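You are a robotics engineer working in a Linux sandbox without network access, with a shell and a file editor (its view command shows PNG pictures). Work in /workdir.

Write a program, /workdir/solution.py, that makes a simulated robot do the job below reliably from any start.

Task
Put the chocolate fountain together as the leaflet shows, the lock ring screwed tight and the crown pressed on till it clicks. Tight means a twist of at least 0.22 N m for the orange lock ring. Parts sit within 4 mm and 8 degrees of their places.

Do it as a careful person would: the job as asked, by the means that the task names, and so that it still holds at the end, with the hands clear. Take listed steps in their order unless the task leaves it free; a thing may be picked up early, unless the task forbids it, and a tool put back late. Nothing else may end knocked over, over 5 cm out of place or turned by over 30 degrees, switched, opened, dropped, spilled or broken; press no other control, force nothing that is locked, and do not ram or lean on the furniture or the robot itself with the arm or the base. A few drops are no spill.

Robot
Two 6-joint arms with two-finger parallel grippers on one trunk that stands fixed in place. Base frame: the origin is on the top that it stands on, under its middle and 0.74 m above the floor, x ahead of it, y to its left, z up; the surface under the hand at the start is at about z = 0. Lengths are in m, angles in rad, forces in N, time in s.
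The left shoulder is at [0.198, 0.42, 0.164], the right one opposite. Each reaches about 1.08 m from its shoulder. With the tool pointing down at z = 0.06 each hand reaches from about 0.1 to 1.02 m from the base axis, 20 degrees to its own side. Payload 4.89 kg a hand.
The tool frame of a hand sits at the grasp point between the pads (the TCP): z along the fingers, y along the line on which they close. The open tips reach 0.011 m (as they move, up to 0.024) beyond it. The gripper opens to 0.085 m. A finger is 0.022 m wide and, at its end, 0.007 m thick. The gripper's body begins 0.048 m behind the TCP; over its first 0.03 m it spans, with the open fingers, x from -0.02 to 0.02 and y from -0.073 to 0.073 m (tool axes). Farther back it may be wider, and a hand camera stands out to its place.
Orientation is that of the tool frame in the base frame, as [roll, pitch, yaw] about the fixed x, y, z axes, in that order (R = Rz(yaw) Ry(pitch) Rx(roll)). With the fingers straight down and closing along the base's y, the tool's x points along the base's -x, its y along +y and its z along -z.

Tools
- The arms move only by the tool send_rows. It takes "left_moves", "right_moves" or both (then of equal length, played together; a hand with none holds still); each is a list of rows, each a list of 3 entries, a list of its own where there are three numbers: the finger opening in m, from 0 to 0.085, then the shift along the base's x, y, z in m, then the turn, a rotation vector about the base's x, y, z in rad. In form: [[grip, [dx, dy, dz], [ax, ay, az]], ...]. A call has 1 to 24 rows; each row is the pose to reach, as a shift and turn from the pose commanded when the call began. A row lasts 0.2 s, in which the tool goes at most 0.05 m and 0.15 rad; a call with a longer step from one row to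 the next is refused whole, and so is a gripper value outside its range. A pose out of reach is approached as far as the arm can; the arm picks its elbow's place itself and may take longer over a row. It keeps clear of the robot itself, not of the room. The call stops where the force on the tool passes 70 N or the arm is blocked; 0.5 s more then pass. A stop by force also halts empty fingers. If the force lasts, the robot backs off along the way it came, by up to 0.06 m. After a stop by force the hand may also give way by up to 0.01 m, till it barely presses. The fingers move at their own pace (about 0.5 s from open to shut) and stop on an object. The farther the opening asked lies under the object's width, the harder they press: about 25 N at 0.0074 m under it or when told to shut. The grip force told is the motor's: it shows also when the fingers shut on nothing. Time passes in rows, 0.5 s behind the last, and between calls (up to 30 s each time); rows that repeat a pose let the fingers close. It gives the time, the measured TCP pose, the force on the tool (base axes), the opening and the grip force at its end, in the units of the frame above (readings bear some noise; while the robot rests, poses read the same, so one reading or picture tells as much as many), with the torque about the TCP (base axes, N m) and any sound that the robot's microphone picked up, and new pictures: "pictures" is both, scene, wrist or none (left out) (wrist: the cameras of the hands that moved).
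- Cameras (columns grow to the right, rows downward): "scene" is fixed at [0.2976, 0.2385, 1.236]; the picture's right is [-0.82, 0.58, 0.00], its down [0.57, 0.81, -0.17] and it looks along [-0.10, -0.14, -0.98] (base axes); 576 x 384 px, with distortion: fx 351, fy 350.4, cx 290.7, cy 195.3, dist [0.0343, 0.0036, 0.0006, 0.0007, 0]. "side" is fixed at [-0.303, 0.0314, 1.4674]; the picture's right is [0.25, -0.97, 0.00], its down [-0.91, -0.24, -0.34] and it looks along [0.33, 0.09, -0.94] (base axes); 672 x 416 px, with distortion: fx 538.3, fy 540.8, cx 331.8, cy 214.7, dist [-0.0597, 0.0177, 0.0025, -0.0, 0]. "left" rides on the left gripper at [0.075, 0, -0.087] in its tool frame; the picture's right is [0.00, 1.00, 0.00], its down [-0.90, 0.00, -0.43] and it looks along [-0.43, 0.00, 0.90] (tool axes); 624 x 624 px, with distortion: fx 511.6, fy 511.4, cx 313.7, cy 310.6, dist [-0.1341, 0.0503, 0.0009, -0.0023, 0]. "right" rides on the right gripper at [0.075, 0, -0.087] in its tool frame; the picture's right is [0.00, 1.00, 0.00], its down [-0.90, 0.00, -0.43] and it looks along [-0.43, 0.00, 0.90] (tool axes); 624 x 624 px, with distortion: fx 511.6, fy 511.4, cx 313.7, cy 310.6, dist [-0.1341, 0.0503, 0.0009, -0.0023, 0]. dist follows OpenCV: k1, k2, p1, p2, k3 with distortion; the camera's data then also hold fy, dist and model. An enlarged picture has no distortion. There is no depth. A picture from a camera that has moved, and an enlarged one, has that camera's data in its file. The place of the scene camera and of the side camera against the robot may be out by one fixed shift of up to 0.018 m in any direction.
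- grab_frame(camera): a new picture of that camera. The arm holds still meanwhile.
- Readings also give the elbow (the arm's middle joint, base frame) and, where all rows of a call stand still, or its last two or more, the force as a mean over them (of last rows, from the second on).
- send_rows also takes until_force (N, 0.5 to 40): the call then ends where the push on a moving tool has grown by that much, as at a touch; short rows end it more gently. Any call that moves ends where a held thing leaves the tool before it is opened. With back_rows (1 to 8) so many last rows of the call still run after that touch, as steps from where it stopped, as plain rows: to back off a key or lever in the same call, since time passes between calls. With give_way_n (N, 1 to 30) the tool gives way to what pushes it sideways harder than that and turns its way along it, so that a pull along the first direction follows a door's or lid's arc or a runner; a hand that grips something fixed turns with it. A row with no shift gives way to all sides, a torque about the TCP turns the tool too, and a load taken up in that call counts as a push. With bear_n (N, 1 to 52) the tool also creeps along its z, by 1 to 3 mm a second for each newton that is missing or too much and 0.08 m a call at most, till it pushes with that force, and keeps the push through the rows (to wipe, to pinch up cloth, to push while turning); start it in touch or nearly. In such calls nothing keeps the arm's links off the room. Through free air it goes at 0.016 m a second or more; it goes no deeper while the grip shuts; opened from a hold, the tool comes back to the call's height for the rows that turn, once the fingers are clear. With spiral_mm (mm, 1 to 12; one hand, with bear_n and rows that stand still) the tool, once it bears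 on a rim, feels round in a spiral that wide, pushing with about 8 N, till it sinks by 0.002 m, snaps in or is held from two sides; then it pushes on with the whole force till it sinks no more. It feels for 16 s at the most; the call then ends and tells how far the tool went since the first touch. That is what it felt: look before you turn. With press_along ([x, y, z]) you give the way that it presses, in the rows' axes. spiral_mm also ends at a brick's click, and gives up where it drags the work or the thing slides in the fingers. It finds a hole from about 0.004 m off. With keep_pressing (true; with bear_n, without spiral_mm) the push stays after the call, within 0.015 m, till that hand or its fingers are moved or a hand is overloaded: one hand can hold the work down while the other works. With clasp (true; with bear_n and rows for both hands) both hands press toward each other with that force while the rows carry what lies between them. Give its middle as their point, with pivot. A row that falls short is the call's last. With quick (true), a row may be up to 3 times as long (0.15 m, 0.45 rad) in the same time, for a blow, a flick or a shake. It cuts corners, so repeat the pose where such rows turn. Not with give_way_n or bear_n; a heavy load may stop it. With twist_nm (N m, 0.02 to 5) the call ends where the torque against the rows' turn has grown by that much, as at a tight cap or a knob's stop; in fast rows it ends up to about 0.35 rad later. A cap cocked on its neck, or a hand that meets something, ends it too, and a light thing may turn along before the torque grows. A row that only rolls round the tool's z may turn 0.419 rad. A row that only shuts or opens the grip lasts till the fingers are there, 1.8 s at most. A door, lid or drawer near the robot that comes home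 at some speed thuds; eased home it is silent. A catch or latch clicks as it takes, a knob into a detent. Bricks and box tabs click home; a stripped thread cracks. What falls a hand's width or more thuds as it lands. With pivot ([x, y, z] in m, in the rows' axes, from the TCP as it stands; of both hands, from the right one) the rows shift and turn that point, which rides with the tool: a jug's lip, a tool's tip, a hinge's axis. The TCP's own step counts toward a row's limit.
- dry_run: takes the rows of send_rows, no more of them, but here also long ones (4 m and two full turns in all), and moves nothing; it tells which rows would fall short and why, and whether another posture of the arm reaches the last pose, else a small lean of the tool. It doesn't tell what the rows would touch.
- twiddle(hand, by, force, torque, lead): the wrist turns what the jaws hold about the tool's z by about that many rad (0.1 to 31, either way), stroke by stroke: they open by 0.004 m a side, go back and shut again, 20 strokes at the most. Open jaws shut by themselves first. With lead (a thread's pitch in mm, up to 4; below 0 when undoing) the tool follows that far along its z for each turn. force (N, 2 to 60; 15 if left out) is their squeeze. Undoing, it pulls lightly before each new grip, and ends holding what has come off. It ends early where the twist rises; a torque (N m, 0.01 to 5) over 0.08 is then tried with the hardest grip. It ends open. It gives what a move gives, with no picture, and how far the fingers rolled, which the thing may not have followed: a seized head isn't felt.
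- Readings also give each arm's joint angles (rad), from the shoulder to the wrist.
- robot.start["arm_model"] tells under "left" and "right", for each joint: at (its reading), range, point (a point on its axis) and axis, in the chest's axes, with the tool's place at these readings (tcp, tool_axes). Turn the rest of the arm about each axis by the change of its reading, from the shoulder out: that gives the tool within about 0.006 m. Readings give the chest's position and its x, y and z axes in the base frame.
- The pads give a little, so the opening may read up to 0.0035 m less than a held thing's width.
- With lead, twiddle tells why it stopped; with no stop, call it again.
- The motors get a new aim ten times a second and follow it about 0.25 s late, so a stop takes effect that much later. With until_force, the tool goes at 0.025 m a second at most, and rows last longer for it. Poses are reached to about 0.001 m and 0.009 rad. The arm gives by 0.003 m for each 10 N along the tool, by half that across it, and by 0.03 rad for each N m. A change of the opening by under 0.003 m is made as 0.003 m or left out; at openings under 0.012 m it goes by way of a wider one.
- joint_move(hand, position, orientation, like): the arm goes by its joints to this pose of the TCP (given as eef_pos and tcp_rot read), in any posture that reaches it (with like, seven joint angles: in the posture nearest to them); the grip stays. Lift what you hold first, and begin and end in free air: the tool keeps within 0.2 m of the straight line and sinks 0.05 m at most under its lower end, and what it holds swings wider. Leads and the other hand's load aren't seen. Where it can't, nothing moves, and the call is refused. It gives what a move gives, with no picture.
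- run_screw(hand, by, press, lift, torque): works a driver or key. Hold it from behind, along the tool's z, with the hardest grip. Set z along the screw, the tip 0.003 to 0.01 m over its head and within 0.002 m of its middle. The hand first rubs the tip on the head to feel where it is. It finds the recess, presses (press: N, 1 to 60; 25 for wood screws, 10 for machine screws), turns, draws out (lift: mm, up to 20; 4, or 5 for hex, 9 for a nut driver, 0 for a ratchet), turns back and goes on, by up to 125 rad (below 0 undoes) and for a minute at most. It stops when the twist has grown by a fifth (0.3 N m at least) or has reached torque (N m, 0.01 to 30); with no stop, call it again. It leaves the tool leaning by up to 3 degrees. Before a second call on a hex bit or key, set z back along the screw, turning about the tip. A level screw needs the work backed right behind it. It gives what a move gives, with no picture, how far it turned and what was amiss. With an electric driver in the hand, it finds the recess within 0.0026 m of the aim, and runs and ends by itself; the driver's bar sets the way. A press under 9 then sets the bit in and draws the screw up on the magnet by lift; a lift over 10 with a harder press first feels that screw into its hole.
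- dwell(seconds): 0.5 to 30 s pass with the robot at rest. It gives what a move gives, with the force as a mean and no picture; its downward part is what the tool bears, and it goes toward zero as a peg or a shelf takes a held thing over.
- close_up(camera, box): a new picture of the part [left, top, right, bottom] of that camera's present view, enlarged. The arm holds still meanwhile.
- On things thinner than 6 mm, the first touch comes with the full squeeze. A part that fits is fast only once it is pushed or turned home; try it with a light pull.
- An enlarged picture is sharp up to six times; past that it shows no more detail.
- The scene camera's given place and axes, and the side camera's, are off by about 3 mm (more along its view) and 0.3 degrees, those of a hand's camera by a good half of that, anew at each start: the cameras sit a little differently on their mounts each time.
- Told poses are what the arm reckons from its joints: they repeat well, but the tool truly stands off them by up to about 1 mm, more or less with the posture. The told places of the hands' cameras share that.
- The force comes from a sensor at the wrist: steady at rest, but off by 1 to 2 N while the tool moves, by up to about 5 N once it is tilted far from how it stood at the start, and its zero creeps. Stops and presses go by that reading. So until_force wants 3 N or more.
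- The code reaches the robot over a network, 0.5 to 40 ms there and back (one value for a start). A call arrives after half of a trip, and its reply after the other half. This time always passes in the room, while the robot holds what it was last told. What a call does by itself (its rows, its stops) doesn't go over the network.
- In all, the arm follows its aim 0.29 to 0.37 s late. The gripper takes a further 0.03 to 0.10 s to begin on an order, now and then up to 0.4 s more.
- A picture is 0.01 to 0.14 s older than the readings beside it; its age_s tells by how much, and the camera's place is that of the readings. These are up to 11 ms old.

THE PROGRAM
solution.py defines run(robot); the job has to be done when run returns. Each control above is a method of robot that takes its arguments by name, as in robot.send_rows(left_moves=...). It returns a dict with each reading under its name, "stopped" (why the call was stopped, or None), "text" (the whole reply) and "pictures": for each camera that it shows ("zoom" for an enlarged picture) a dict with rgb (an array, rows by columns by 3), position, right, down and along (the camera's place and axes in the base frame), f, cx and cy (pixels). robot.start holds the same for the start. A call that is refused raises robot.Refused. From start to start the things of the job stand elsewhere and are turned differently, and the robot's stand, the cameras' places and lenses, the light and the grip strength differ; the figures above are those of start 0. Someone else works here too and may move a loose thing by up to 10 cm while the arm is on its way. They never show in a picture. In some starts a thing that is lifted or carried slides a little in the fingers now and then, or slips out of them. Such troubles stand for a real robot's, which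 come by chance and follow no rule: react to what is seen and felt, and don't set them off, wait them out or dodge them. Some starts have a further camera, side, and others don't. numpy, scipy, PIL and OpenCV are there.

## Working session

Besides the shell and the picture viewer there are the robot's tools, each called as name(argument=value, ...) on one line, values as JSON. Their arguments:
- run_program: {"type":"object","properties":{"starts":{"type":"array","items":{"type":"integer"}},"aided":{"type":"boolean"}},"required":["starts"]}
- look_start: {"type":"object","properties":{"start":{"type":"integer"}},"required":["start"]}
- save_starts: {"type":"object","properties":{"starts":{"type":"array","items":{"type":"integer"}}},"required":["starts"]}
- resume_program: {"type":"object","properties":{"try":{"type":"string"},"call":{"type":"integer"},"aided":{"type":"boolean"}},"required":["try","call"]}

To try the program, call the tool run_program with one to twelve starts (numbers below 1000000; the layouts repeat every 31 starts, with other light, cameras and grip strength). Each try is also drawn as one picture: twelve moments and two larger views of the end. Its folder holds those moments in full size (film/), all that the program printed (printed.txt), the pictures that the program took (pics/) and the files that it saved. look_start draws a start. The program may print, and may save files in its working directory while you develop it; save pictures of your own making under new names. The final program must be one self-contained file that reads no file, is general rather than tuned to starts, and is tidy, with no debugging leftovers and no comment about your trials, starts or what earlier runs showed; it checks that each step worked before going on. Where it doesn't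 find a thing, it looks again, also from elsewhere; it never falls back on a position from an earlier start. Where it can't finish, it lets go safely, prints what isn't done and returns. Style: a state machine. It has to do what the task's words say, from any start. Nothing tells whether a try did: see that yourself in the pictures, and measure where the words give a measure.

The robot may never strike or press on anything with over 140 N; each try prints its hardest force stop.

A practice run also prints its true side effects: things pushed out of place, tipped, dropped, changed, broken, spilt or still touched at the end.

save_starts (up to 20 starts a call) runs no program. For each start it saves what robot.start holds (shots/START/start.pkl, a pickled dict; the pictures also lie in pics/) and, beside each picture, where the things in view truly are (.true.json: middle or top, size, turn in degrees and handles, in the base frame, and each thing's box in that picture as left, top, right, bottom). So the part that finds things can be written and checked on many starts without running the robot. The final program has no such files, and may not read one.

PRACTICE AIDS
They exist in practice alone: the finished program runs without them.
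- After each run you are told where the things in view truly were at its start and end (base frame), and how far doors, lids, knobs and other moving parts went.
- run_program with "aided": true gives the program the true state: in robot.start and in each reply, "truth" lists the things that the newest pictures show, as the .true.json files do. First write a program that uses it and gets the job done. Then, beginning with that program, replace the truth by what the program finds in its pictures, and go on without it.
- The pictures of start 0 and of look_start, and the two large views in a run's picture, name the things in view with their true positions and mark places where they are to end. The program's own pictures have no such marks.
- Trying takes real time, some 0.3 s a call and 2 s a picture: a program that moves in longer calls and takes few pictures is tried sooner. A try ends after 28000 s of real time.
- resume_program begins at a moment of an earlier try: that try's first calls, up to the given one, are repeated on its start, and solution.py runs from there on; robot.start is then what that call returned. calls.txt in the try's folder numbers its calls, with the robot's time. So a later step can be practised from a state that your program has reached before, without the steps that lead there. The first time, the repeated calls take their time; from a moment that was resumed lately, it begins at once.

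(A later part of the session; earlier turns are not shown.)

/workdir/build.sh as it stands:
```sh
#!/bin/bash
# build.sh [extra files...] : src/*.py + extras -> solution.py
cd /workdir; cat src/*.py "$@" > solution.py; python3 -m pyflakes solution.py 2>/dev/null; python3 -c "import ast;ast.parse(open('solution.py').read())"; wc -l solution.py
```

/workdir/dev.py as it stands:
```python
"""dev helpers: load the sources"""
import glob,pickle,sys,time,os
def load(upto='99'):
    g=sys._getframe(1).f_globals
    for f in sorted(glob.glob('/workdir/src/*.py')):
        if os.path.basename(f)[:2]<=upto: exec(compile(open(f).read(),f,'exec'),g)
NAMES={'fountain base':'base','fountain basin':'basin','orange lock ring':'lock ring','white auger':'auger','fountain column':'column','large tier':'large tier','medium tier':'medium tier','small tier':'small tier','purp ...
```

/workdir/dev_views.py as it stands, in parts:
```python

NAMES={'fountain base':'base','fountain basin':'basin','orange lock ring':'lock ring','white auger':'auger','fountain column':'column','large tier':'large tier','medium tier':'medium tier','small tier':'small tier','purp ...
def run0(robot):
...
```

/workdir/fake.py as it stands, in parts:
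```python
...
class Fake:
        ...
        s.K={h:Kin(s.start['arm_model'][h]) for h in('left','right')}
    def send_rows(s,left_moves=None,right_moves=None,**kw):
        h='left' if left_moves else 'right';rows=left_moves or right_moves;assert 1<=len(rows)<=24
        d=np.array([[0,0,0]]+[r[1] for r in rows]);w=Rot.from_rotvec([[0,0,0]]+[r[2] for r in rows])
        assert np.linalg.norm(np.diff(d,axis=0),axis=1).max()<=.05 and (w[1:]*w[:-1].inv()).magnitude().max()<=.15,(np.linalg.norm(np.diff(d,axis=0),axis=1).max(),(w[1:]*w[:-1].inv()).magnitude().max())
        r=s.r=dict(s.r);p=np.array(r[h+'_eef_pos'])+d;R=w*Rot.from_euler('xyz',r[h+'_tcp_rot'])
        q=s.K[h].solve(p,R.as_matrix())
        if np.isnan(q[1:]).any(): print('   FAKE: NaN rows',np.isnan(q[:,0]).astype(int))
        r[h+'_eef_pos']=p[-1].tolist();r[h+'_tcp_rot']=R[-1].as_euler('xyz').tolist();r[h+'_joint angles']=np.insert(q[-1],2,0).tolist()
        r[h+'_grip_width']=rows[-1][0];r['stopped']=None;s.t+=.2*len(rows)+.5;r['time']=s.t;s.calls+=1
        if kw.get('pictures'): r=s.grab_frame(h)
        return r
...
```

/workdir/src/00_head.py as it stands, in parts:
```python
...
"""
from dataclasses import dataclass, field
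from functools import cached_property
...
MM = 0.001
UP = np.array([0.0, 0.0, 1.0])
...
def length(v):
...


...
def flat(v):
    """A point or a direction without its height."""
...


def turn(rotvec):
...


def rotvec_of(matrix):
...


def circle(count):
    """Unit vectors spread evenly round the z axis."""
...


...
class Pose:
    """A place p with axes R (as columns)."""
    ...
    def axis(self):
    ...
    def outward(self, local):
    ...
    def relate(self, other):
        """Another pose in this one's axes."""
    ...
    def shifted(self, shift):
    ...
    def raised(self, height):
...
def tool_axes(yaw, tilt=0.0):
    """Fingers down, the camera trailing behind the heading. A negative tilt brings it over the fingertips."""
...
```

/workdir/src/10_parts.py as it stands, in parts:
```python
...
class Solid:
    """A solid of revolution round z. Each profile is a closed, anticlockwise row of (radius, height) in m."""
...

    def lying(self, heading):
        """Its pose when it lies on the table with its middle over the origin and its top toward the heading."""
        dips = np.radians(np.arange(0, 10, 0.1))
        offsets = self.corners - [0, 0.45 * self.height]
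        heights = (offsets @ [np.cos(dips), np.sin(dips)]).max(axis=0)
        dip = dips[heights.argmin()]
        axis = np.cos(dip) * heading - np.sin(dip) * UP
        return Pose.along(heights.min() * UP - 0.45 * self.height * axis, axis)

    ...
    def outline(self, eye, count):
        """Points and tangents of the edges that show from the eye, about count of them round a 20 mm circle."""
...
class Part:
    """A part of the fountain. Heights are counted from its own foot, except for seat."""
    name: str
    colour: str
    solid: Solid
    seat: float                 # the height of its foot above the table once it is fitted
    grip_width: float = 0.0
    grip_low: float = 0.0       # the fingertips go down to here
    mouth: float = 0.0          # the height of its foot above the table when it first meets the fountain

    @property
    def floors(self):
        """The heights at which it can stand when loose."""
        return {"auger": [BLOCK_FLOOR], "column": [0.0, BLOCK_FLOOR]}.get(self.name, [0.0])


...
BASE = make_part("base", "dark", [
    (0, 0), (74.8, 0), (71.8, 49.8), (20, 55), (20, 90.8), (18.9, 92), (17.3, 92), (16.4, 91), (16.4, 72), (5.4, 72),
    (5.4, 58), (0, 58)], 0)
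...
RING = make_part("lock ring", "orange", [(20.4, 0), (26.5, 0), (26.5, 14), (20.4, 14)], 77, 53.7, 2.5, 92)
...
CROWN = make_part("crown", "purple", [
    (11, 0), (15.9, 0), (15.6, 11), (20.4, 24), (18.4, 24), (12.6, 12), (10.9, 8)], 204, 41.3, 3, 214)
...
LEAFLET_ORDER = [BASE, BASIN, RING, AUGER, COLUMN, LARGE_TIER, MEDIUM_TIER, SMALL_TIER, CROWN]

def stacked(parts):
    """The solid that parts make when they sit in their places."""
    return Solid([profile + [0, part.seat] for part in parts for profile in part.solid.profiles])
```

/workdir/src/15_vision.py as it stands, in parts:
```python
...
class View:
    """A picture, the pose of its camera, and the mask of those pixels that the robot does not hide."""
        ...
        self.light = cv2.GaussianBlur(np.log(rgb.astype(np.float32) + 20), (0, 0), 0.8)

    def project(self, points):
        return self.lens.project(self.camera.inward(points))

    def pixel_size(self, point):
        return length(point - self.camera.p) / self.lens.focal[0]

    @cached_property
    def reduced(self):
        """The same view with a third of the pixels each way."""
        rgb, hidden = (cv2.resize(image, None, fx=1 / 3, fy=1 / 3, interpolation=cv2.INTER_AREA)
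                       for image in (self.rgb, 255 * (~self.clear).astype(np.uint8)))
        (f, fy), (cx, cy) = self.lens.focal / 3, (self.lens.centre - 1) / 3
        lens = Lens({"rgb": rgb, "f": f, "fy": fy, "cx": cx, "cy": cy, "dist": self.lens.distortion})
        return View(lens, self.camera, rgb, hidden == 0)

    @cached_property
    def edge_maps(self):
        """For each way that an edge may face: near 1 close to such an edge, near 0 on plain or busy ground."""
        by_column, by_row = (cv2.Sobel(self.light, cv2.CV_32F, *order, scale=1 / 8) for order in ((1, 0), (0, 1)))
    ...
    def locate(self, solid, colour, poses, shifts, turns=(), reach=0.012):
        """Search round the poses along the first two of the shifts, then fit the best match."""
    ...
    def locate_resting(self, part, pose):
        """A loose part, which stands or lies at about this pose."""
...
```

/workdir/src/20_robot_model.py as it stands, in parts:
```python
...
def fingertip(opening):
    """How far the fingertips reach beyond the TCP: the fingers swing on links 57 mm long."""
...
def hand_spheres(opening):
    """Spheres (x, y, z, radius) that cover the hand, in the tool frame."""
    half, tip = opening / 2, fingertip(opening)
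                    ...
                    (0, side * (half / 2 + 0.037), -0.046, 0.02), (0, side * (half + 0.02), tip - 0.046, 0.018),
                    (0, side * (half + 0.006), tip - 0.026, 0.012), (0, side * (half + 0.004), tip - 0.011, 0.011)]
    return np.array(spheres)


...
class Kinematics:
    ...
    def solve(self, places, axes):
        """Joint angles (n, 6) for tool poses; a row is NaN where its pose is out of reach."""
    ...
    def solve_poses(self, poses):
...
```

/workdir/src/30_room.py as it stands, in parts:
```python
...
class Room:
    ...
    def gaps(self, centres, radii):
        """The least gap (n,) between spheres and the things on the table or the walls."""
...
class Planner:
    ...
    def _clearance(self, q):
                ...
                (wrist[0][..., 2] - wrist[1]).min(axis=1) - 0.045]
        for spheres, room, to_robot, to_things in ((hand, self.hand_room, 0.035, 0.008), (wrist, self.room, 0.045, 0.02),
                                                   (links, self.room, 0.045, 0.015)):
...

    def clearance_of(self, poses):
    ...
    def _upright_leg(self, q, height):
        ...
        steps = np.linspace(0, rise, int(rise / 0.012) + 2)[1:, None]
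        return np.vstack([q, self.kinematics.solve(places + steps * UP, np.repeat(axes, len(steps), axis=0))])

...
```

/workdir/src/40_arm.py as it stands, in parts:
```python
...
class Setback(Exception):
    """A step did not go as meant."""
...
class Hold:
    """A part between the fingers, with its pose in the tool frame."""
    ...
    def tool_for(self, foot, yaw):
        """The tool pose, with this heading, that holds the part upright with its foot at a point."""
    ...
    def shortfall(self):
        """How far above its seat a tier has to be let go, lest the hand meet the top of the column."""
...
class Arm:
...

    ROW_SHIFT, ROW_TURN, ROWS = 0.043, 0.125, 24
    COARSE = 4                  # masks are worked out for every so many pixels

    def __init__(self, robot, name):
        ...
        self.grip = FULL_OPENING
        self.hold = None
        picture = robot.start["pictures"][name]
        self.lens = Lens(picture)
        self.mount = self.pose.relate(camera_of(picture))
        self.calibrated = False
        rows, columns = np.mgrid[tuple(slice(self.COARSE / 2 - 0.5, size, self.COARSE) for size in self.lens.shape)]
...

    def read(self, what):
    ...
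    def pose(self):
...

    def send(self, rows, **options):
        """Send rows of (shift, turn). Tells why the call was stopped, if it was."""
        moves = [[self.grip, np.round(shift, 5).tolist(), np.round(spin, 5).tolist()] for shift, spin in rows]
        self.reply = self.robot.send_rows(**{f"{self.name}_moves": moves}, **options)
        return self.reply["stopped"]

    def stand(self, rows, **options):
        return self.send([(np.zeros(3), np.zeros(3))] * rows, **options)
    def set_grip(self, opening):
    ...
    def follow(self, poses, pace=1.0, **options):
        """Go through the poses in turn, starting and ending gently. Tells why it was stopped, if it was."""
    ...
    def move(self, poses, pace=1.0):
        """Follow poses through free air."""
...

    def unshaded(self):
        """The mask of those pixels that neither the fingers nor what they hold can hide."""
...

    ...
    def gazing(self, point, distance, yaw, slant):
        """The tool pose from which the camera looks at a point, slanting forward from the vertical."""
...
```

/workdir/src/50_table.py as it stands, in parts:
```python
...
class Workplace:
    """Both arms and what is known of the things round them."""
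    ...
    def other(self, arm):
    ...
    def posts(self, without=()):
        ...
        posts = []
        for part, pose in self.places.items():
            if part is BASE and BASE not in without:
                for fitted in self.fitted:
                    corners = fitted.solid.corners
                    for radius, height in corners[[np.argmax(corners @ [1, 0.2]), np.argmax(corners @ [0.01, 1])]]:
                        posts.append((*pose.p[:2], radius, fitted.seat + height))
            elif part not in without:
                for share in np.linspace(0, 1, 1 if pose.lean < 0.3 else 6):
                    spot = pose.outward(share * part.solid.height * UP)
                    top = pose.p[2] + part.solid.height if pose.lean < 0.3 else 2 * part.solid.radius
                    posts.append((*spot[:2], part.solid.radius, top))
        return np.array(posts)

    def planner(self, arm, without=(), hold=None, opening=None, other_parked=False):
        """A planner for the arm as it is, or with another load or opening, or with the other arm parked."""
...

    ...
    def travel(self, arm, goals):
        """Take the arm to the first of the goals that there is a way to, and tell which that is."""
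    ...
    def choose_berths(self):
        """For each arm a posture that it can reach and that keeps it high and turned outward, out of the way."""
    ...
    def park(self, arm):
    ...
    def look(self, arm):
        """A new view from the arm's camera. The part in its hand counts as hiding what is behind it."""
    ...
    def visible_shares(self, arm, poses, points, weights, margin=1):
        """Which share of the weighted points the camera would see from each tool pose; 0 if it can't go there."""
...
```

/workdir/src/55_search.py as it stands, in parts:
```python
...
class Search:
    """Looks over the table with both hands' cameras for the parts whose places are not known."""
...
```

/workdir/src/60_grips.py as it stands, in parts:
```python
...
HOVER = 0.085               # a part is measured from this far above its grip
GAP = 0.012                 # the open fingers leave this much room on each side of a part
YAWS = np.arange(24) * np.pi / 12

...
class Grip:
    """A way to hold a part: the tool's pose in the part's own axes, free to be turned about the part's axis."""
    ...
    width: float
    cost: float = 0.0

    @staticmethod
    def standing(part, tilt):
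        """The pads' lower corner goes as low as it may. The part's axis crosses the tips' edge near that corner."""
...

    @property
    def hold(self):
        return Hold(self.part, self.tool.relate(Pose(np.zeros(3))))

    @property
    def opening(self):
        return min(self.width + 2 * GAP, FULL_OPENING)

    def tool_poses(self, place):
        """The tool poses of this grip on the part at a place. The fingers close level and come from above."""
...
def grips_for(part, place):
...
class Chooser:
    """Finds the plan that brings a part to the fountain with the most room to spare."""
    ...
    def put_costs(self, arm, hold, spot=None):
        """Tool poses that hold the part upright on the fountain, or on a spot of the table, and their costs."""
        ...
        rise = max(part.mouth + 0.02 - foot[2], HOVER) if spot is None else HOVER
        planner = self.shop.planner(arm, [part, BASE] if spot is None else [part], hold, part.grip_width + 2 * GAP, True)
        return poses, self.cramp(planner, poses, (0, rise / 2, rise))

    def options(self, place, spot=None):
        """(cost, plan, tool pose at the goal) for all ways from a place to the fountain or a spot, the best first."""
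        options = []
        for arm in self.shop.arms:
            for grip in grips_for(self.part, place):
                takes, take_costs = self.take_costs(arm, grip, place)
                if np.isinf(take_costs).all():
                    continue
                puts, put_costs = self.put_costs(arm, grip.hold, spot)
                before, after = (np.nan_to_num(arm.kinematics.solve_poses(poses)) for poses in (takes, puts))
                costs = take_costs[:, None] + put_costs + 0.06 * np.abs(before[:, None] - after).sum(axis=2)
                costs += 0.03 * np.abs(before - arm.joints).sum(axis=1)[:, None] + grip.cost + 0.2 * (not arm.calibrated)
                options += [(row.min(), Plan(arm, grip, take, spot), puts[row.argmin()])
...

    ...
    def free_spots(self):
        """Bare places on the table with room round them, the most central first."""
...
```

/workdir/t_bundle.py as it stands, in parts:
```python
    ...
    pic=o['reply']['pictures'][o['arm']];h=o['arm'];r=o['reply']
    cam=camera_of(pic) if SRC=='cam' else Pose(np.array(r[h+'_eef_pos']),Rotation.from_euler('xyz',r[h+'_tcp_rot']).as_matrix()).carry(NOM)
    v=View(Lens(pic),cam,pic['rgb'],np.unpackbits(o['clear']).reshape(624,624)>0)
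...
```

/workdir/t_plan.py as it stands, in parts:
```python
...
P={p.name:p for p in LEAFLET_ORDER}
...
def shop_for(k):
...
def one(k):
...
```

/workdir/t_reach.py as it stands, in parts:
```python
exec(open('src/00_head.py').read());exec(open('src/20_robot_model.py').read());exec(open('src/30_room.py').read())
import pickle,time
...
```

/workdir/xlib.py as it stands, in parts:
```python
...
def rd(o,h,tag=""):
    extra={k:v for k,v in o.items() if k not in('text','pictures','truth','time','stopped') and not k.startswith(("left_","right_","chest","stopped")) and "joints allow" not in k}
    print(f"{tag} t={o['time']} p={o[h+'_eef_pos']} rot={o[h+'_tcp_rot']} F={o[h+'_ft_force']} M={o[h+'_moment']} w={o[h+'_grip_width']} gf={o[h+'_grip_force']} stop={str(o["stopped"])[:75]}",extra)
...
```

```bash
cd /workdir && python3 - <<'E'
def sub(f,a,b,cnt=1):
    s=open(f).read(); assert s.count(a)>=1,(f,a); open(f,'w').write(s.replace(a,b) if cnt==0 else s.replace(a,b,cnt))
sub('src/20_robot_model.py','''                    (0, side * (half + 0.006), tip - 0.026, 0.012), (0, side * (half + 0.004), tip - 0.011, 0.011)]''','''                    (0, side * (half + 0.006), tip - 0.022, 0.014), (0.006, side * (half + 0.003), tip - 0.005, 0.007),
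                    (-0.006, side * (half + 0.003), tip - 0.005, 0.007)]''')
sub('src/30_room.py','(hand, self.hand_room, 0.035, 0.008)','(hand, self.hand_room, 0.035, 0.005)')
sub('src/10_parts.py','''    def lying(self, heading):''','''    @property
    def steps(self):
        """Radii and heights of two cylinders that cover it."""
        waist = 0.6 * self.height
        return [(self.radius, waist), (self.corners[self.corners[:, 1] > waist, 0].max(), self.height)]

    def lying(self, heading):''')
s=open('src/50_table.py').read()
a=s.index('        for part, pose in self.places.items():\n            if part is BASE'); b=s.index('    def planner')
s=s[:a]+'''        for part, pose in self.places.items():
            if part in without:
                continue
            if pose.lean > 0.3:
                spots = pose.outward(np.linspace(0, part.solid.height, 8)[:, None] * UP)
                posts += [(x, y, part.solid.radius, z + part.solid.radius) for x, y, z in spots]
            else:
                posts += [(*pose.p[:2], radius, height + (piece.seat if part is BASE else pose.p[2]))
                          for piece in (self.fitted if part is BASE else [part]) for radius, height in piece.solid.steps]
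        return np.array(posts)

'''+s[b:]
open('src/50_table.py','w').write(s)
sub('src/60_grips.py','''GAP = 0.012                 # the open fingers leave this much room on each side of a part
''','''GAPS = (0.012, 0.006)       # the open fingers leave this much room on each side of a part; less where it is tight
''')
sub('src/60_grips.py','''    cost: float = 0.0
''','''    cost: float = 0.0
    gap: float = GAPS[0]
''')
sub('src/60_grips.py','2 * GAP, FULL','2 * self.gap, FULL')
sub('src/60_grips.py','part.grip_width + 2 * GAP, True','part.grip_width + 2 * GAPS[0], True')
sub('src/60_grips.py','''        options = []
        for arm in self.shop.arms:
            for grip in grips_for(self.part, place):
                takes, take_costs = self.take_costs(arm, grip, place)
                if np.isinf(take_costs).all():
                    continue
''','''        options = []
        for arm in self.shop.arms:
            for grip in grips_for(self.part, place):
                takes, take_costs = self.take_costs(arm, grip, place)
                if np.isinf(take_costs).all():
                    grip = replace(grip, gap=GAPS[1], cost=grip.cost + 0.5)
                    takes, take_costs = self.take_costs(arm, grip, place)
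                if np.isinf(take_costs).all():
                    continue
''')
sub('src/00_head.py','import dataclass, field','import dataclass, field, replace')
E
export OMP_NUM_THREADS=1 OPENBLAS_NUM_THREADS=1; time python3 t_plan.py 18 29
```

```text
29 | bas l -9 0.0/0.0 | loc l-42 0.2/0.0 | aug l +9 0.0/0.0 | col l +9 0.0/0.0 | lar l-37 0.0/0.0 | med l -9 0.0/0.0 | sma r-28 0.0/0.0 | cro l-37 0.6/0.0 35s
18 | bas l -9 0.0/0.0 | loc l -9 0.1/0.0 | aug l +9 0.0/0.0 | col NONE | lar l-37 0.0/0.0 | med r -9 0.0/0.0 | sma r-18 0.0/0.0 | cro l-28 0.0/0.0 40s
real	0m40.567s
user	1m13.675s
sys	0m0.585s
```

```bash
cd /workdir && export OMP_NUM_THREADS=1 OPENBLAS_NUM_THREADS=1; python3 - <<'E'
from dev import *;load('60')
import t_plan as t
w=t.shop_for(18)
for a in w.arms+w.arms[:1]: w.choose_berths();w.park(a)
for p in (t.BASIN,t.RING,t.AUGER): del w.places[p]; w.fitted.append(p)
c=t.Chooser(w,t.COLUMN);pl=w.places[t.COLUMN]
a=w.arms[1]
for g in t.grips_for(t.COLUMN,pl):
  for gap in (.012,.006):
    g.gap=gap
    poses,cost=c.take_costs(a,g,pl);P=w.planner(a,[t.COLUMN],opening=g.opening,other_parked=True)
    h=t.hand_spheres(g.opening);ce=poses[0].outward(h[:,:3]);gp=[P.hand_room.gaps(ce[None,[i]],h[[i],3])[0] for i in range(len(h))]
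    print(a.name,round(np.degrees(np.arctan2(g.tool.axis[0],-g.tool.axis[2]))),gap,cost,P.clearance_of(poses).round(4),h[np.argmin(gp)].round(3),round(min(gp),4),[np.isfinite(c.put_costs(a,g.hold,s)[1]).sum() for s in c.free_spots()[:6]])
print(c.free_spots()[:6])
E
```

```text
right -80 0.012 [inf] [-0.0052] [ 0.     0.036 -0.003  0.014] -0.0002 [np.int64(0), np.int64(0), np.int64(0), np.int64(0), np.int64(0), np.int64(0)]
right -80 0.006 [inf] [-0.0029] [ 0.     0.03  -0.001  0.014] 0.0021 [np.int64(0), np.int64(0), np.int64(0), np.int64(0), np.int64(0), np.int64(0)]
right -70 0.012 [inf] [-0.006] [ 0.     0.036 -0.003  0.014] -0.001 [np.int64(2), np.int64(4), np.int64(1), np.int64(1), np.int64(1), np.int64(2)]
right -70 0.006 [inf] [-0.0038] [ 0.     0.03  -0.001  0.014] 0.0012 [np.int64(2), np.int64(4), np.int64(1), np.int64(1), np.int64(1), np.int64(2)]
right -60 0.012 [inf] [-0.0075] [ 0.     0.036 -0.003  0.014] -0.0025 [np.int64(9), np.int64(11), np.int64(4), np.int64(3), np.int64(4), np.int64(5)]
right -60 0.006 [inf] [-0.0052] [ 0.     0.03  -0.001  0.014] -0.0002 [np.int64(9), np.int64(11), np.int64(4), np.int64(3), np.int64(4), np.int64(5)]
right -52 0.012 [inf] [-0.0088] [ 0.     0.036 -0.003  0.014] -0.0038 [np.int64(11), np.int64(12), np.int64(6), np.int64(7), np.int64(8), np.int64(11)]
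right -52 0.006 [inf] [-0.0063] [ 0.     0.03  -0.001  0.014] -0.0013 [np.int64(11), np.int64(12), np.int64(6), np.int64(7), np.int64(8), np.int64(11)]
right 38 0.012 [inf] [-0.0116] [ 0.    -0.036 -0.003  0.014] -0.0066 [np.int64(14), np.int64(16), np.int64(13), np.int64(12), np.int64(13), np.int64(13)]
right 38 0.006 [inf] [-0.0079] [ 0.    -0.03  -0.001  0.014] -0.0029 [np.int64(14), np.int64(16), np.int64(13), np.int64(12), np.int64(13), np.int64(13)]
right 45 0.012 [inf] [-0.0104] [ 0.    -0.036 -0.003  0.014] -0.0054 [np.int64(13), np.int64(13), np.int64(9), np.int64(10), np.int64(11), np.int64(12)]
right 45 0.006 [inf] [-0.0075] [ 0.    -0.03  -0.001  0.014] -0.0025 [np.int64(13), np.int64(13), np.int64(9), np.int64(10), np.int64(11), np.int64(12)]
right 52 0.012 [inf] [-0.0088] [ 0.    -0.036 -0.003  0.014] -0.0038 [np.int64(12), np.int64(12), np.int64(7), np.int64(8), np.int64(9), np.int64(11)]
right 52 0.006 [inf] [-0.0063] [ 0.    -0.03  -0.001  0.014] -0.0013 [np.int64(12), np.int64(12), np.int64(7), np.int64(8), np.int64(9), np.int64(11)]
right 60 0.012 [inf] [-0.0075] [ 0.    -0.036 -0.003  0.014] -0.0025 [np.int64(10), np.int64(11), np.int64(5), np.int64(4), np.int64(7), np.int64(7)]
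right 60 0.006 [inf] [-0.0052] [ 0.    -0.03  -0.001  0.014] -0.0002 [np.int64(10), np.int64(11), np.int64(5), np.int64(4), np.int64(7), np.int64(7)]
[[ 5.0000000e-01  8.8817842e-16  0.0000000e+00]
 [ 5.0000000e-01 -5.0000000e-02  0.0000000e+00]
 [ 5.0000000e-01  1.5000000e-01  0.0000000e+00]
 [ 4.5000000e-01  2.0000000e-01  0.0000000e+00]
 [ 5.0000000e-01  1.0000000e-01  0.0000000e+00]
 [ 5.0000000e-01  5.0000000e-02  0.0000000e+00]]
```

```bash
cd /workdir && python3 - <<'E'
s=open('src/10_parts.py').read()
a=s.index('    @property\n    def steps'); b=s.index('    def lying')
s=s[:a]+'''    @cached_property
    def steps(self):
        """Radii and heights of a few cylinders, standing on its foot, that cover it."""
        levels = np.array([0, 0.25, 0.45, 0.6, 1]) * self.height
        radii = [np.flatnonzero(self.raster[int(level / self.GRAIN):].any(axis=0)).max() * self.GRAIN for level in levels[:-1]]
        return list(dict(zip(radii, levels[1:])).items())

'''+s[b:]
open('src/10_parts.py','w').write(s)
E
export OMP_NUM_THREADS=1 OPENBLAS_NUM_THREADS=1; python3 -c "
from dev import *;load('10')
for p in LEAFLET_ORDER: print(p.name,(np.array(p.solid.steps)*1000).round(1).tolist())"; time python3 t_plan.py 18 29
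```

```text
base [[74.8, 23.0], [73.4, 41.4], [72.4, 55.2], [20.8, 92.0]]
basin [[85.0, 31.1]]
lock ring [[26.4, 14.0]]
auger [[7.8, 151.0]]
column [[21.0, 63.9], [18.0, 85.2], [15.0, 142.0]]
large tier [[65.8, 9.0], [58.2, 16.2], [49.6, 21.6], [34.0, 36.0]]
medium tier [[52.8, 8.2], [46.6, 14.8], [39.0, 19.8], [20.0, 33.0]]
small tier [[40.8, 7.5], [36.0, 13.5], [29.4, 18.0], [17.0, 30.0]]
crown [[20.4, 24.0]]
18 | bas l -9 0.0/0.0 | loc l -9 0.1/0.0 | aug l +9 0.0/0.0 | col r+60 inf/0.0 via [0.5 0. ] | col r +9 0.0/0.0 | lar r-37 0.0/0.0 | med r -9 0.0/0.0 | sma r-18 0.0/0.0 | cro l-28 0.0/0.0 12s
29 | bas l -9 0.0/0.0 | loc l-42 0.2/0.0 | aug l +9 0.0/0.0 | col l +9 0.0/0.0 | lar l-37 0.0/0.0 | med l -9 0.0/0.0 | sma r-28 0.0/0.0 | cro l-42 0.2/0.0 35s
real	0m35.945s
user	0m46.870s
sys	0m0.579s
```

```bash
cd /workdir
python3 - <<'E'
def sub(f,a,b,cnt=1):
    s=open(f).read(); assert s.count(a)>=1,(f,a); open(f,'w').write(s.replace(a,b) if cnt==0 else s.replace(a,b,cnt))
sub('src/30_room.py','''        return np.vstack([q, self.kinematics.solve(places + steps * UP, np.repeat(axes, len(steps), axis=0))])''','''        leg = self.kinematics.solve(places + steps * UP, np.repeat(axes, len(steps), axis=0))
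        return np.unwrap(np.vstack([q, leg]), axis=0)''')
sub('src/40_arm.py','''        self.reply = self.robot.send_rows(**{f"{self.name}_moves": moves}, **options)
        return self.reply["stopped"]
''','''        self.reply = self.robot.send_rows(**{f"{self.name}_moves": moves}, **options)
        self.sounds += str(self.reply.get("heard") or "")
        return self.reply["stopped"]
''')
sub('src/40_arm.py','''        self.hold = None
        picture''','''        self.hold = None
        self.sounds = ""
        picture''')
sub('src/40_arm.py','''    @property
    def held_pose(self):''','''    @property
    def yaw(self):
        across = self.pose.R[:, 1]
        return np.arctan2(-across[0], across[1])

    @property
    def held_pose(self):''')
sub('src/40_arm.py','''    def unshaded(self):''','''    def feel(self, pose, speed, force):
        """Go slowly to a pose, or till a touch. Tells whether there was one."""
        stopped = self.follow([pose], speed * self.ROW_TIME / self.ROW_SHIFT, until_force=force)
        if stopped and "as was asked" not in stopped:
            raise Setback(f"the {self.name} arm was stopped: {stopped}")
        return bool(stopped)

    def unshaded(self):''')
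sub('src/40_arm.py','ROW_SHIFT, ROW_TURN, ROWS = 0.043, 0.125, 24','ROW_SHIFT, ROW_TURN, ROW_TIME, ROWS = 0.043, 0.125, 0.2, 24')
sub('src/10_parts.py','''def stacked(parts):
    """The solid that parts make when they sit in their places."""
    return Solid([profile + [0, part.seat] for part in parts for profile in part.solid.profiles])''','''def stacked(parts):
    """The fountain that parts make when they sit in their places."""
    solid = Solid([profile + [0, part.seat] for part in parts for profile in part.solid.profiles])
    return Part("fountain", parts[:2][-1].colour, solid, 0.0)''')
E
cat > src/70_measure.py <<'E'


# --------------------------------------------------------------------------------------- measuring from close by

def calibrate(shop, arm):
    """Find how the camera truly sits on its hand, from views of the fountain with the hand turned all round."""
    fountain, place = stacked(shop.fitted), shop.places[BASE]
    middle = place.p + max(fountain.solid.height - 0.06, 0.07) * UP
    rings = [[arm.gazing(middle, distance + fountain.solid.height - middle[2], yaw, slant) for yaw in YAWS]
             for distance, slant in ((0.19, 0.35), (0.28, 0.2))]
    shares = np.min([shop.visible_shares(arm, ring, middle + 0.04 * circle(8), np.ones(8)) for ring in rings], axis=0)
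    usable = np.flatnonzero(shares > 0.7)
    usable = usable[np.argsort(arm.kinematics.solve_poses(rings[0])[usable, 5])]
    effects, misses = [], []
    for count, some in enumerate(np.array_split(usable, 4)):
        path = len(some) and shop.path(arm, rings[count % 2][some[len(some) // 2]])
        if not path:
            continue
        arm.move(path)
        view = shop.look(arm)
        match = view.locate(fountain.solid, fountain.colour, [place], 3 * MM * np.eye(3))
        if match.merit > FOUND:
            axes = view.camera.R
            effects.append(np.hstack([np.eye(3), -axes, np.cross(middle - view.camera.p, axes.T).T]))
            misses.append(match.pose.p - flat(place.p))
    if len(effects) < 2:
        raise Setback(f"the {arm.name} camera does not see the fountain")
    expected = np.array([10, 10, 0.7, 1.5, 1.5, 1.5, 3, 3, 3]) * MM
    errors = np.linalg.lstsq(np.vstack(effects + [np.diag(0.4 * MM / expected)]), np.concatenate(misses + [np.zeros(9)]),
                             rcond=None)[0]
    shop.places[BASE] = Pose(flat(place.p + errors[:3]))
    arm.mount = arm.mount.carry(Pose(errors[3:6], turn(errors[6:])))
    arm.calibrated = True


def measure_hold(arm):
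    """Match the part in the hand in the last picture. It may have slid along the pads and turned between them."""
    part, tool, pose = arm.hold.part, arm.pose, arm.held_pose
    x, y, z = tool.R.T
    pads = tool.outward([0, 0, 0.01])
    pitch = 1.2 * MM / max(part.solid.radius, part.solid.height)
    spins = [turn(angle * y) for angle in np.r_[0, np.arange(pitch, 0.25, pitch), -np.arange(pitch, 0.25, pitch)]]
    poses = [Pose(pads + spin @ (pose.p - pads), spin @ pose.R) for spin in spins]
    return arm.view(arm.unshaded()).locate(part.solid, part.colour, poses, [3 * MM * x, 3 * MM * z, 0.3 * MM * y],
                                           [0.05 * y, 0.004 * np.cross(y, pose.axis)], reach=0.009)


def sight_fountain(shop, view):
    """Update the fountain's place from a view. Tells whether it showed well enough for that."""
    fountain = stacked(shop.fitted)
    match = view.locate(fountain.solid, fountain.colour, [shop.places[BASE]], np.diag([2, 2, 0.3]) * MM, reach=0.006)
    if match.edges > 0.45 and match.doubt < 0.8 * MM:
        shop.places[BASE] = Pose(flat(match.pose.p))
        return True
    return False


def measure_fitted(shop, view, part, height):
    """Match a part that is expected on the fountain at this height, give or take two centimetres."""
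    poses = [shop.places[BASE].raised(height + rise) for rise in np.arange(-6, 20, 1.5) * MM]
    return view.locate(part.solid, part.colour, poses, np.diag([0.5, 0.5, 3]) * MM, 0.02 * np.eye(3)[:2], reach=0.002)
E
cat > src/80_assembly.py <<'E'


# ------------------------------------------------------------------------------------------- the state machine

THREAD_START = 0.083        # the lock ring's foot rests here before it is screwed down
THREAD_PITCH_MM = 3.0
TIGHT = 0.35                # N m, with a margin over the twist that the task asks for


class Assembly:
    """The job. Each state is a method that does one step, checks it and returns the next state."""

    SETBACKS = 8            # so many are put up with for each part

    def __init__(self, robot):
        self.robot = robot
        self.shop = Workplace(robot)
        self.plan = None
        self.arm = self.shop.arms[0]
        self.setbacks = Counter()

    @property
    def part(self):
        """The part whose turn it is."""
        return LEAFLET_ORDER[min(len(self.shop.fitted), len(LEAFLET_ORDER) - 1)]

    def run(self):
        state = self.survey
        while state is not None:
            try:
                state = state()
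            except (Setback, self.robot.Refused) as setback:
                print(f"{self.part.name}: {setback}")
                self.setbacks[self.part] += 1
                state = self.recover if self.setbacks[self.part] <= self.SETBACKS else None

    def survey(self):
        shop = self.shop
        for arm in shop.arms + shop.arms[:1]:
            shop.choose_berths()
            shop.park(arm)
        Search(shop).run(shop.table.work_area, views=4)
        return self.choose

    def choose(self):
        shop = self.shop
        if len(shop.fitted) == len(LEAFLET_ORDER):
            return self.finish
        if self.part not in shop.places or BASE not in shop.places:
            return self.survey
        shop.choose_berths()
        self.plan = Chooser(shop, self.part).choose()
        self.take_over(self.plan.arm)
        return self.approach

    def take_over(self, arm):
        self.shop.park(self.shop.other(arm))
        self.arm = arm
        if not arm.calibrated:
            calibrate(self.shop, arm)

    def approach(self):
        """Go over the part and measure where it is now."""
        shop, arm, part, plan = self.shop, self.arm, self.part, self.plan
        arm.grip = plan.grip.opening
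        shop.travel(arm, [plan.tool.raised(HOVER)])
        before = shop.places.pop(part)
        match = shop.look(arm).locate_resting(part, before)
        if match.merit < FOUND:
            print(f"{part.name}: it is not where it was")
            near = length(shop.table.points - flat(before.p)) < 0.14 + part.solid.radius
            Search(shop).run(near + 0.02 * shop.table.work_area, views=1)
            return self.choose
        shop.places[part] = match.pose
        plan.tool = min(plan.grip.tool_poses(match.pose), key=lambda tool: length(rotvec_of(tool.R @ plan.tool.R.T)))
        return self.grasp if length(match.pose.p - before.p) < 0.012 else self.choose

    def grasp(self):
        shop, arm, part, plan = self.shop, self.arm, self.part, self.plan
        arm.move([plan.tool.raised(0.06), plan.tool.raised(0.032)], 0.5)
        if arm.feel(plan.tool, 0.025, 6):
            raise Setback("the fingers touched something on their way down")
        arm.set_grip(0.0)
        if abs(arm.opening - plan.grip.width) > 0.004:
            raise Setback(f"the fingers shut to {arm.opening / MM:.0f} mm")
        place = arm.pose.relate(shop.places.pop(part))
        arm.hold = Hold(part, plan.grip.hold.pose.shifted([1, 0, 1] * (place.p - plan.grip.hold.pose.p)))
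        arm.move([arm.pose.raised(0.035)], 0.2)
        arm.move([arm.pose.raised(HOVER - 0.035)], 0.5)
        return self.carry if plan.spot is None else self.set_down

    def check_hold(self):
        arm = self.arm
        match = measure_hold(arm)
        if match.edges < 0.4:
            raise Setback("it can't be made out in the hand")
        arm.hold.pose = arm.pose.relate(match.pose)

    def set_down(self):
        """Stand the part on a free spot, to take it anew from there."""
        shop, arm, part, spot = self.shop, self.arm, self.part, self.plan.spot
        poses, costs = Chooser(shop, part).put_costs(arm, arm.hold, spot)
        shop.travel(arm, [pose.raised(HOVER) for pose in arm.handiest(poses, costs)])
        shop.look(arm)
        self.check_hold()
        yaw = arm.yaw
        arm.move([arm.hold.tool_for(spot + height * UP, yaw) for height in (0.04, 0.008)], 0.4)
        arm.feel(arm.hold.tool_for(spot - 2 * MM * UP, yaw), 0.006, 3)
        shop.places[part] = Pose(flat(arm.held_pose.p))
        self.let_go(part.solid.height)
        return self.choose

    def carry(self):
        """Bring the part over the fountain, to where the camera sees most of the fountain past it."""
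        shop, arm, part = self.shop, self.arm, self.part
        poses, costs = Chooser(shop, part).put_costs(arm, arm.hold)
        rise = part.mouth + 0.02 - part.seat - arm.hold.shortfall()
        solid = stacked(shop.fitted).solid
        for pose in arm.handiest(poses, costs)[:8]:
            above = pose.raised(rise)
            points = shop.places[BASE].outward(solid.outline(above.carry(arm.mount).p - shop.places[BASE].p, 16)[0])
            ahead = np.cross(pose.R[:, 1], UP)
            stands = [above.shifted(way * ahead + side * pose.R[:, 1] + lift * UP)
                      for way in np.arange(-0.1, 0.125, 0.01) for side in (0, -0.04, 0.04) for lift in (0, 0.03)]
            weights = np.exp((points[:, 2] - solid.height) / 0.04)
            merits = shop.visible_shares(arm, stands, points, weights) - [2 * length(s.p - above.p) for s in stands]
            path = shop.path(arm, stands[merits.argmax()])
            if path:
                arm.move(path)
                return self.align
        raise Setback("there is no way to the fountain")

    def align(self):
        shop, arm = self.shop, self.arm
        view = shop.look(arm)
        self.check_hold()
        sight_fountain(shop, view)
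        return self.insert

    def insert(self):
        """Lower the part along the fountain's axis till it sits."""
        shop, arm, part = self.shop, self.arm, self.part
        yaw = arm.yaw

        def at(height):
            return arm.hold.tool_for(shop.places[BASE].p + height * UP, yaw)

        seat = (THREAD_START if part is RING else part.seat) + arm.hold.shortfall()
        arm.move([at(max(arm.held_pose.p[2], part.mouth + 0.012)), at(part.mouth + 0.006)], 0.3)
        arm.sounds = ""
        if not arm.feel(at(seat + 0.005), 0.02, 5):
            arm.feel(at(seat - (3 if part is CROWN else 1.2) * MM), 0.006, 12 if part is CROWN else 4)
        short = arm.held_pose.p[2] - seat
        if short > (0.006 if part is CROWN else 0.003):
            raise Setback(f"it stuck {short / MM:.0f} mm above its seat")
        self.let_go(max(part.mouth, seat + part.solid.height))
        return self.tighten if part is RING else self.press if part is CROWN and "snap" not in arm.sounds else self.inspect

    def let_go(self, top):
        """Open the fingers and rise till they are clear above a height."""
        arm = self.arm
        arm.set_grip(self.plan.grip.opening)
        arm.hold = None
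        arm.move([arm.pose.raised(max(0.06, top + 0.05 - arm.pose.p[2]))], 0.4)

    def upright_over_fountain(self, height, opening):
        """Bring a hand that points straight down over the fountain, where it has room to turn."""
        shop = self.shop
        poses = [Pose(shop.places[BASE].p + height * UP, tool_axes(yaw)) for yaw in YAWS]
        shop.choose_berths()
        room = {arm: np.minimum(shop.planner(arm, [BASE], opening=opening, other_parked=True).clearance_of(poses), 0.01)
                for arm in shop.arms}
        self.take_over(max(shop.arms, key=lambda arm: room[arm].mean() + 0.002 * (arm is self.arm)))
        arm = self.arm
        arm.grip = opening
        wrist = np.abs(arm.kinematics.solve_poses(poses)[:, 5])
        shop.travel(arm, [poses[i].raised(0.06) for i in np.argsort(wrist) if room[arm][i] > 0])

    def tighten(self):
        shop = self.shop
        grip = Grip.standing(RING, 0.0)
        self.upright_over_fountain(THREAD_START + grip.tool.p[2], grip.opening)
        arm = self.arm
        view = shop.look(arm)
        sight_fountain(shop, view)
        ring = measure_fitted(shop, view, RING, RING.seat)
        if ring.merit < FOUND:
            raise Setback("it is not on the neck")
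        tool = Pose(shop.places[BASE].p + (ring.pose.p[2] + grip.tool.p[2]) * UP, tool_axes(arm.yaw))
        arm.move([tool.raised(0.02)], 0.4)
        if arm.feel(tool, 0.02, 6):
            raise Setback("the fingers touched something on their way down")
        arm.reply = self.robot.twiddle(hand=arm.name, by=20, force=25, torque=TIGHT, lead=THREAD_PITCH_MM)
        stopped = arm.reply["stopped"] or "no stop was felt"
        self.let_go(RING.mouth)
        if "rose to the torque asked for" not in stopped:
            raise Setback(f"it is not tight: {stopped}")
        return self.inspect

    def press(self):
        """Push the crown home with the fingertips on its rim."""
        opening = 2 * (CROWN.solid.radius - 4.5 * MM)
        height = CROWN.seat + CROWN.solid.height + fingertip(opening)
        self.upright_over_fountain(height, opening)
        arm = self.arm
        sight_fountain(self.shop, self.shop.look(arm))
        tool = Pose(self.shop.places[BASE].p + height * UP, tool_axes(arm.yaw))
        arm.move([tool.raised(0.015)], 0.3)
        arm.feel(tool.raised(-0.014), 0.008, 35)
        arm.move([tool.raised(0.06)], 0.4)
        if "snap" not in arm.sounds:
            raise Setback("no click was heard")
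        return self.inspect

    def inspect(self):
        """See that the part sits in its place."""
        shop, part = self.shop, self.part
        view = shop.look(self.arm)
        shop.fitted.append(part)
        sight_fountain(shop, view)
        match = measure_fitted(shop, view, part, part.seat)
        print(f"{part.name}: {(match.pose.p[2] - part.seat) / MM:+.1f} mm, {np.degrees(match.pose.lean):.1f} degrees off its seat")
        return self.choose

    def recover(self):
        arm = self.arm
        if arm.hold is not None and arm.opening > self.plan.grip.width - 0.005:
            arm.move([arm.pose.raised(max(self.part.mouth + 0.02 - arm.held_pose.p[2], 0.01))], 0.3)
            return self.carry
        arm.hold = None
        arm.set_grip(arm.opening + 0.024 if arm.opening > 0.005 else 0.06)
        arm.move([arm.pose.raised(HOVER)], 0.4)
        return self.choose

    def finish(self):
        self.shop.choose_berths()
        for arm in self.shop.arms:
            self.shop.park(arm)
        print("The fountain is put together.")


def run(robot):
    Assembly(robot).run()
E
python3 - <<'E'
import os;os.chdir('/workdir')
def sub(f,a,b,cnt=1):
    s=open(f).read(); assert s.count(a)>=1,(f,a); open(f,'w').write(s.replace(a,b) if cnt==0 else s.replace(a,b,cnt))
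sub('src/00_head.py','from dataclasses','from collections import Counter\nfrom dataclasses')
sub('src/40_arm.py','''    def send(self, rows''','''    def handiest(self, poses, costs):
        """The poses of finite cost, the cheap and near ones first."""
        costs = costs + 0.06 * np.nan_to_num(np.abs(self.kinematics.solve_poses(poses) - self.joints)).sum(axis=1)
        return [poses[i] for i in np.argsort(costs) if costs[i] < np.inf]

    def send(self, rows''')
E
cat > dev_log.py <<'E'


# ======== dev hooks
import time as _time, pickle as _pickle, traceback as _tb
_LOG = open('log.txt', 'w')
def _log(*a): print(*a, file=_LOG, flush=True)
_print = print
def print(*a, **k):
    _print(*a, **k)
    if not k: _log('PRINT', *a)
_NAMES={'fountain base':'base','fountain basin':'basin','orange lock ring':'lock ring','white auger':'auger','fountain column':'column','large tier':'large tier','medium tier':'medium tier','small tier':'small tier','purple crown':'crown'}
class Logged:
    def __init__(s, robot):
        s._r = robot; s.start = robot.start; s.Refused = robot.Refused; s.n = 0; s.truth = {}; s.t = 0
    def __getattr__(s, name):
        f = getattr(s._r, name)
        def call(**kw):
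            o = f(**kw); s.n += 1; s.t = o.get('time', s.t)
            h = kw.get('hand') or ('left' if 'left_moves' in kw else 'right')
            rows = kw.get(h + '_moves')
            odd = {k: v for k, v in o.items() if k not in ('text', 'pictures', 'truth', 'time', 'stopped') and not k.startswith(('left_', 'right_', 'chest', 'stopped')) and 'joints allow' not in k}
            opts = {k: v for k, v in kw.items() if not k.endswith('_moves')}
            line = f"  {s.n} t={o.get('time')} {'' if rows else name} {h[0]}{len(rows) if rows else ''} {[round(rows[-1][0]*1000), [round(x*1000,1) for x in rows[-1][1]]] if rows else ''} {opts or ''}"
            if h + '_eef_pos' in o:
                line += f" -> {[round(x*1000,1) for x in o[h+'_eef_pos']]} {o[h+'_tcp_rot']} F{o[h+'_ft_force']} M{o[h+'_moment']} w{o[h+'_grip_width']} g{o[h+'_grip_force']}"
            _log(line.replace(', ', ','), str(o.get('stopped') or '')[:110], odd or '')
            if any('reach' in k or 'short' in k for k in odd): _log('   !!', s.n, odd, o.get(h + '_joint angles'))
            if o.get('truth') and o.get('pictures'): s.truth = {_NAMES.get(t['name'], t['name']): t for t in o['truth']}
            return o
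        return call
_R = [None]; _FITS = []
def _wrap_state(name):
    f = getattr(Assembly, name)
    def g(self):
        c0 = _time.process_time()
        extra = ''
        if name == 'approach': extra = f"{self.plan.arm.name} tilt {np.degrees(np.arctan2(self.plan.grip.tool.axis[0], -self.plan.grip.tool.axis[2])):.0f} gap {self.plan.grip.gap} at {self.plan.tool.p.round(3)} spot {self.plan.spot}"
        _log(f'== {name} {self.part.name} t={_R[0].t} call={_R[0].n} cpu={c0:.0f}', extra)
        return f(self)
    g.__name__ = name
    setattr(Assembly, name, g)
for _n in 'survey choose approach grasp set_down carry align insert tighten press inspect recover finish give_up search reseat'.split():
    if hasattr(Assembly, _n): _wrap_state(_n)
_locate = View.locate
def _locate2(self, solid, colour, poses, *a, **k):
    import sys
    m = _locate(self, solid, colour, poses, *a, **k)
    who = sys._getframe(1).f_code.co_name; who2 = sys._getframe(2).f_code.co_name
    if who2 in ('collect', '<listcomp>'): return m
    name = next((p.name for p in LEAFLET_ORDER if p.solid is solid), 'fountain')
    mid = m.pose.outward(solid.height / 2 * UP); t = _R[0].truth.get('base' if name == 'fountain' else name)
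    ref = poses[len(poses) // 4] if who == 'measure_fitted' else poses[0]
    err = '' if t is None else f"true_err {(((m.pose.p if name == 'fountain' else mid) - np.array(t['centre']) * [1, 1, name != 'fountain']) * 1000).round(1)} tilt {t['tilt']}"
    _log(f"   fit#{len(_FITS)} {who} {name} e={m.edges:.2f} c={m.colour:.2f} d={m.doubt * 1000:.2f} p={(m.pose.p * 1000).round(1)} moved={((m.pose.p - ref.p) * 1000).round(1)} lean={np.degrees(m.pose.lean):.1f}", err)
    _FITS.append(dict(who=who, name=name, profiles=solid.profiles, colour=colour, pose=(m.pose.p, m.pose.R), first=(poses[0].p, poses[0].R), camera=(self.camera.p, self.camera.R),
        lens=dict(f=self.lens.focal[0], fy=self.lens.focal[1], cx=self.lens.centre[0], cy=self.lens.centre[1], dist=self.lens.distortion),
        jpg=cv2.imencode('.jpg', self.rgb, [cv2.IMWRITE_JPEG_QUALITY, 97])[1], clear=np.packbits(self.clear), truth=t, call=_R[0].n))
    return m
View.locate = _locate2
_run_search = Search.run
def _run_search2(self, *a, **k):
    try: _run_search(self, *a, **k)
    finally: _log('   places', {p.name: (q.p * 1000).round().astype(int).tolist() for p, q in self.shop.places.items()}, 'leaflet', self.shop.leaflet and (self.shop.leaflet.p.round(2), self.shop.leaflet.R[:2, 0].round(2)), 'bounds', self.shop.bounds.round(2).tolist())
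Search.run = _run_search2
_cal = calibrate
def calibrate(shop, arm):
    m0 = arm.mount; _cal(shop, arm); d = m0.relate(arm.mount)
    _log('   calibrated', arm.name, (d.p * 1000).round(2), (rotvec_of(d.R) * 1000).round(1), (arm.mount.p * 1000).round(1), 'base', (shop.places[BASE].p * 1000).round(1))
_run = run
def run(robot):
    _R[0] = Logged(robot)
    try: _run(_R[0])
    except Exception: _log(_tb.format_exc()); raise
    finally:
        _log(f'== end t={_R[0].t} calls={_R[0].n} cpu={_time.process_time():.0f}'); _pickle.dump(_FITS, open('fits.pkl', 'wb'))
E
./build.sh dev_log.py
```

```text
1772 solution.py
```

run_program(starts=[15], aided=true)

```text
start 15: the program ran to its end; ended at 473 s after 178 calls; force stops 0; side effects: none; picture: runs/017_start15/film.png
truly, at the start (base frame, m): fountain base middle [0.258, 0.04, 0.046], turned 124.0 degrees; fountain basin middle [0.422, 0.388, 0.016], turned -176.0 degrees; white auger middle [0.5, -0.186, 0.082], turned -90.0 degrees; fountain column middle [0.405, -0.022, 0.071], turned 75.0 degrees; large tier middle [0.328, -0.185, 0.018], turned -95.0 degrees; medium tier middle [0.339, -0.382, 0.017], turned 161.0 degrees; small tier middle [0.113, -0.173, 0.015], turned -52.0 degrees; orange lock ring middle [0.414, 0.104, 0.007], turned 0.0 degrees; purple crown middle [0.408, 0.199, 0.012], turned -143.0 degrees; milk pan middle [0.68, -0.51, 0.049], turned -90.0 degrees; leaflet middle [0.691, -0.064, 0.133], turned -84.0 degrees; drying block middle [0.5, -0.15, 0.015], turned -90.0 degrees
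truly, at the end (base frame, m): fountain base middle [0.258, 0.041, 0.046], turned 121.0 degrees; fountain basin middle [0.257, 0.041, 0.071], turned 171.0 degrees; white auger middle [0.258, 0.041, 0.134], turned -90.0 degrees; fountain column middle [0.258, 0.04, 0.143], turned 76.0 degrees; large tier middle [0.258, 0.04, 0.121], turned -95.0 degrees; medium tier middle [0.258, 0.041, 0.154], turned 171.0 degrees; small tier middle [0.258, 0.04, 0.184], turned -55.0 degrees; orange lock ring middle [0.258, 0.041, 0.084], turned -26.0 degrees; purple crown middle [0.258, 0.04, 0.216], turned -144.0 degrees
basin: the fingers shut to 9 mm
basin: it is not where it was
basin: -0.2 mm, 0.3 degrees off its seat
lock ring: -1.4 mm, 0.4 degrees off its seat
auger: -8.0 mm, 0.7 degrees off its seat
column: -0.4 mm, 0.3 degrees off its seat
large tier: +0.2 mm, 0.6 degrees off its seat
medium tier: +5.0 mm, 1.2 degrees off its seat
small tier: +1.0 mm, 0.4 degrees off its seat
crown: -2.4 mm, 1.4 degrees off its seat
The fountain is put together.
```

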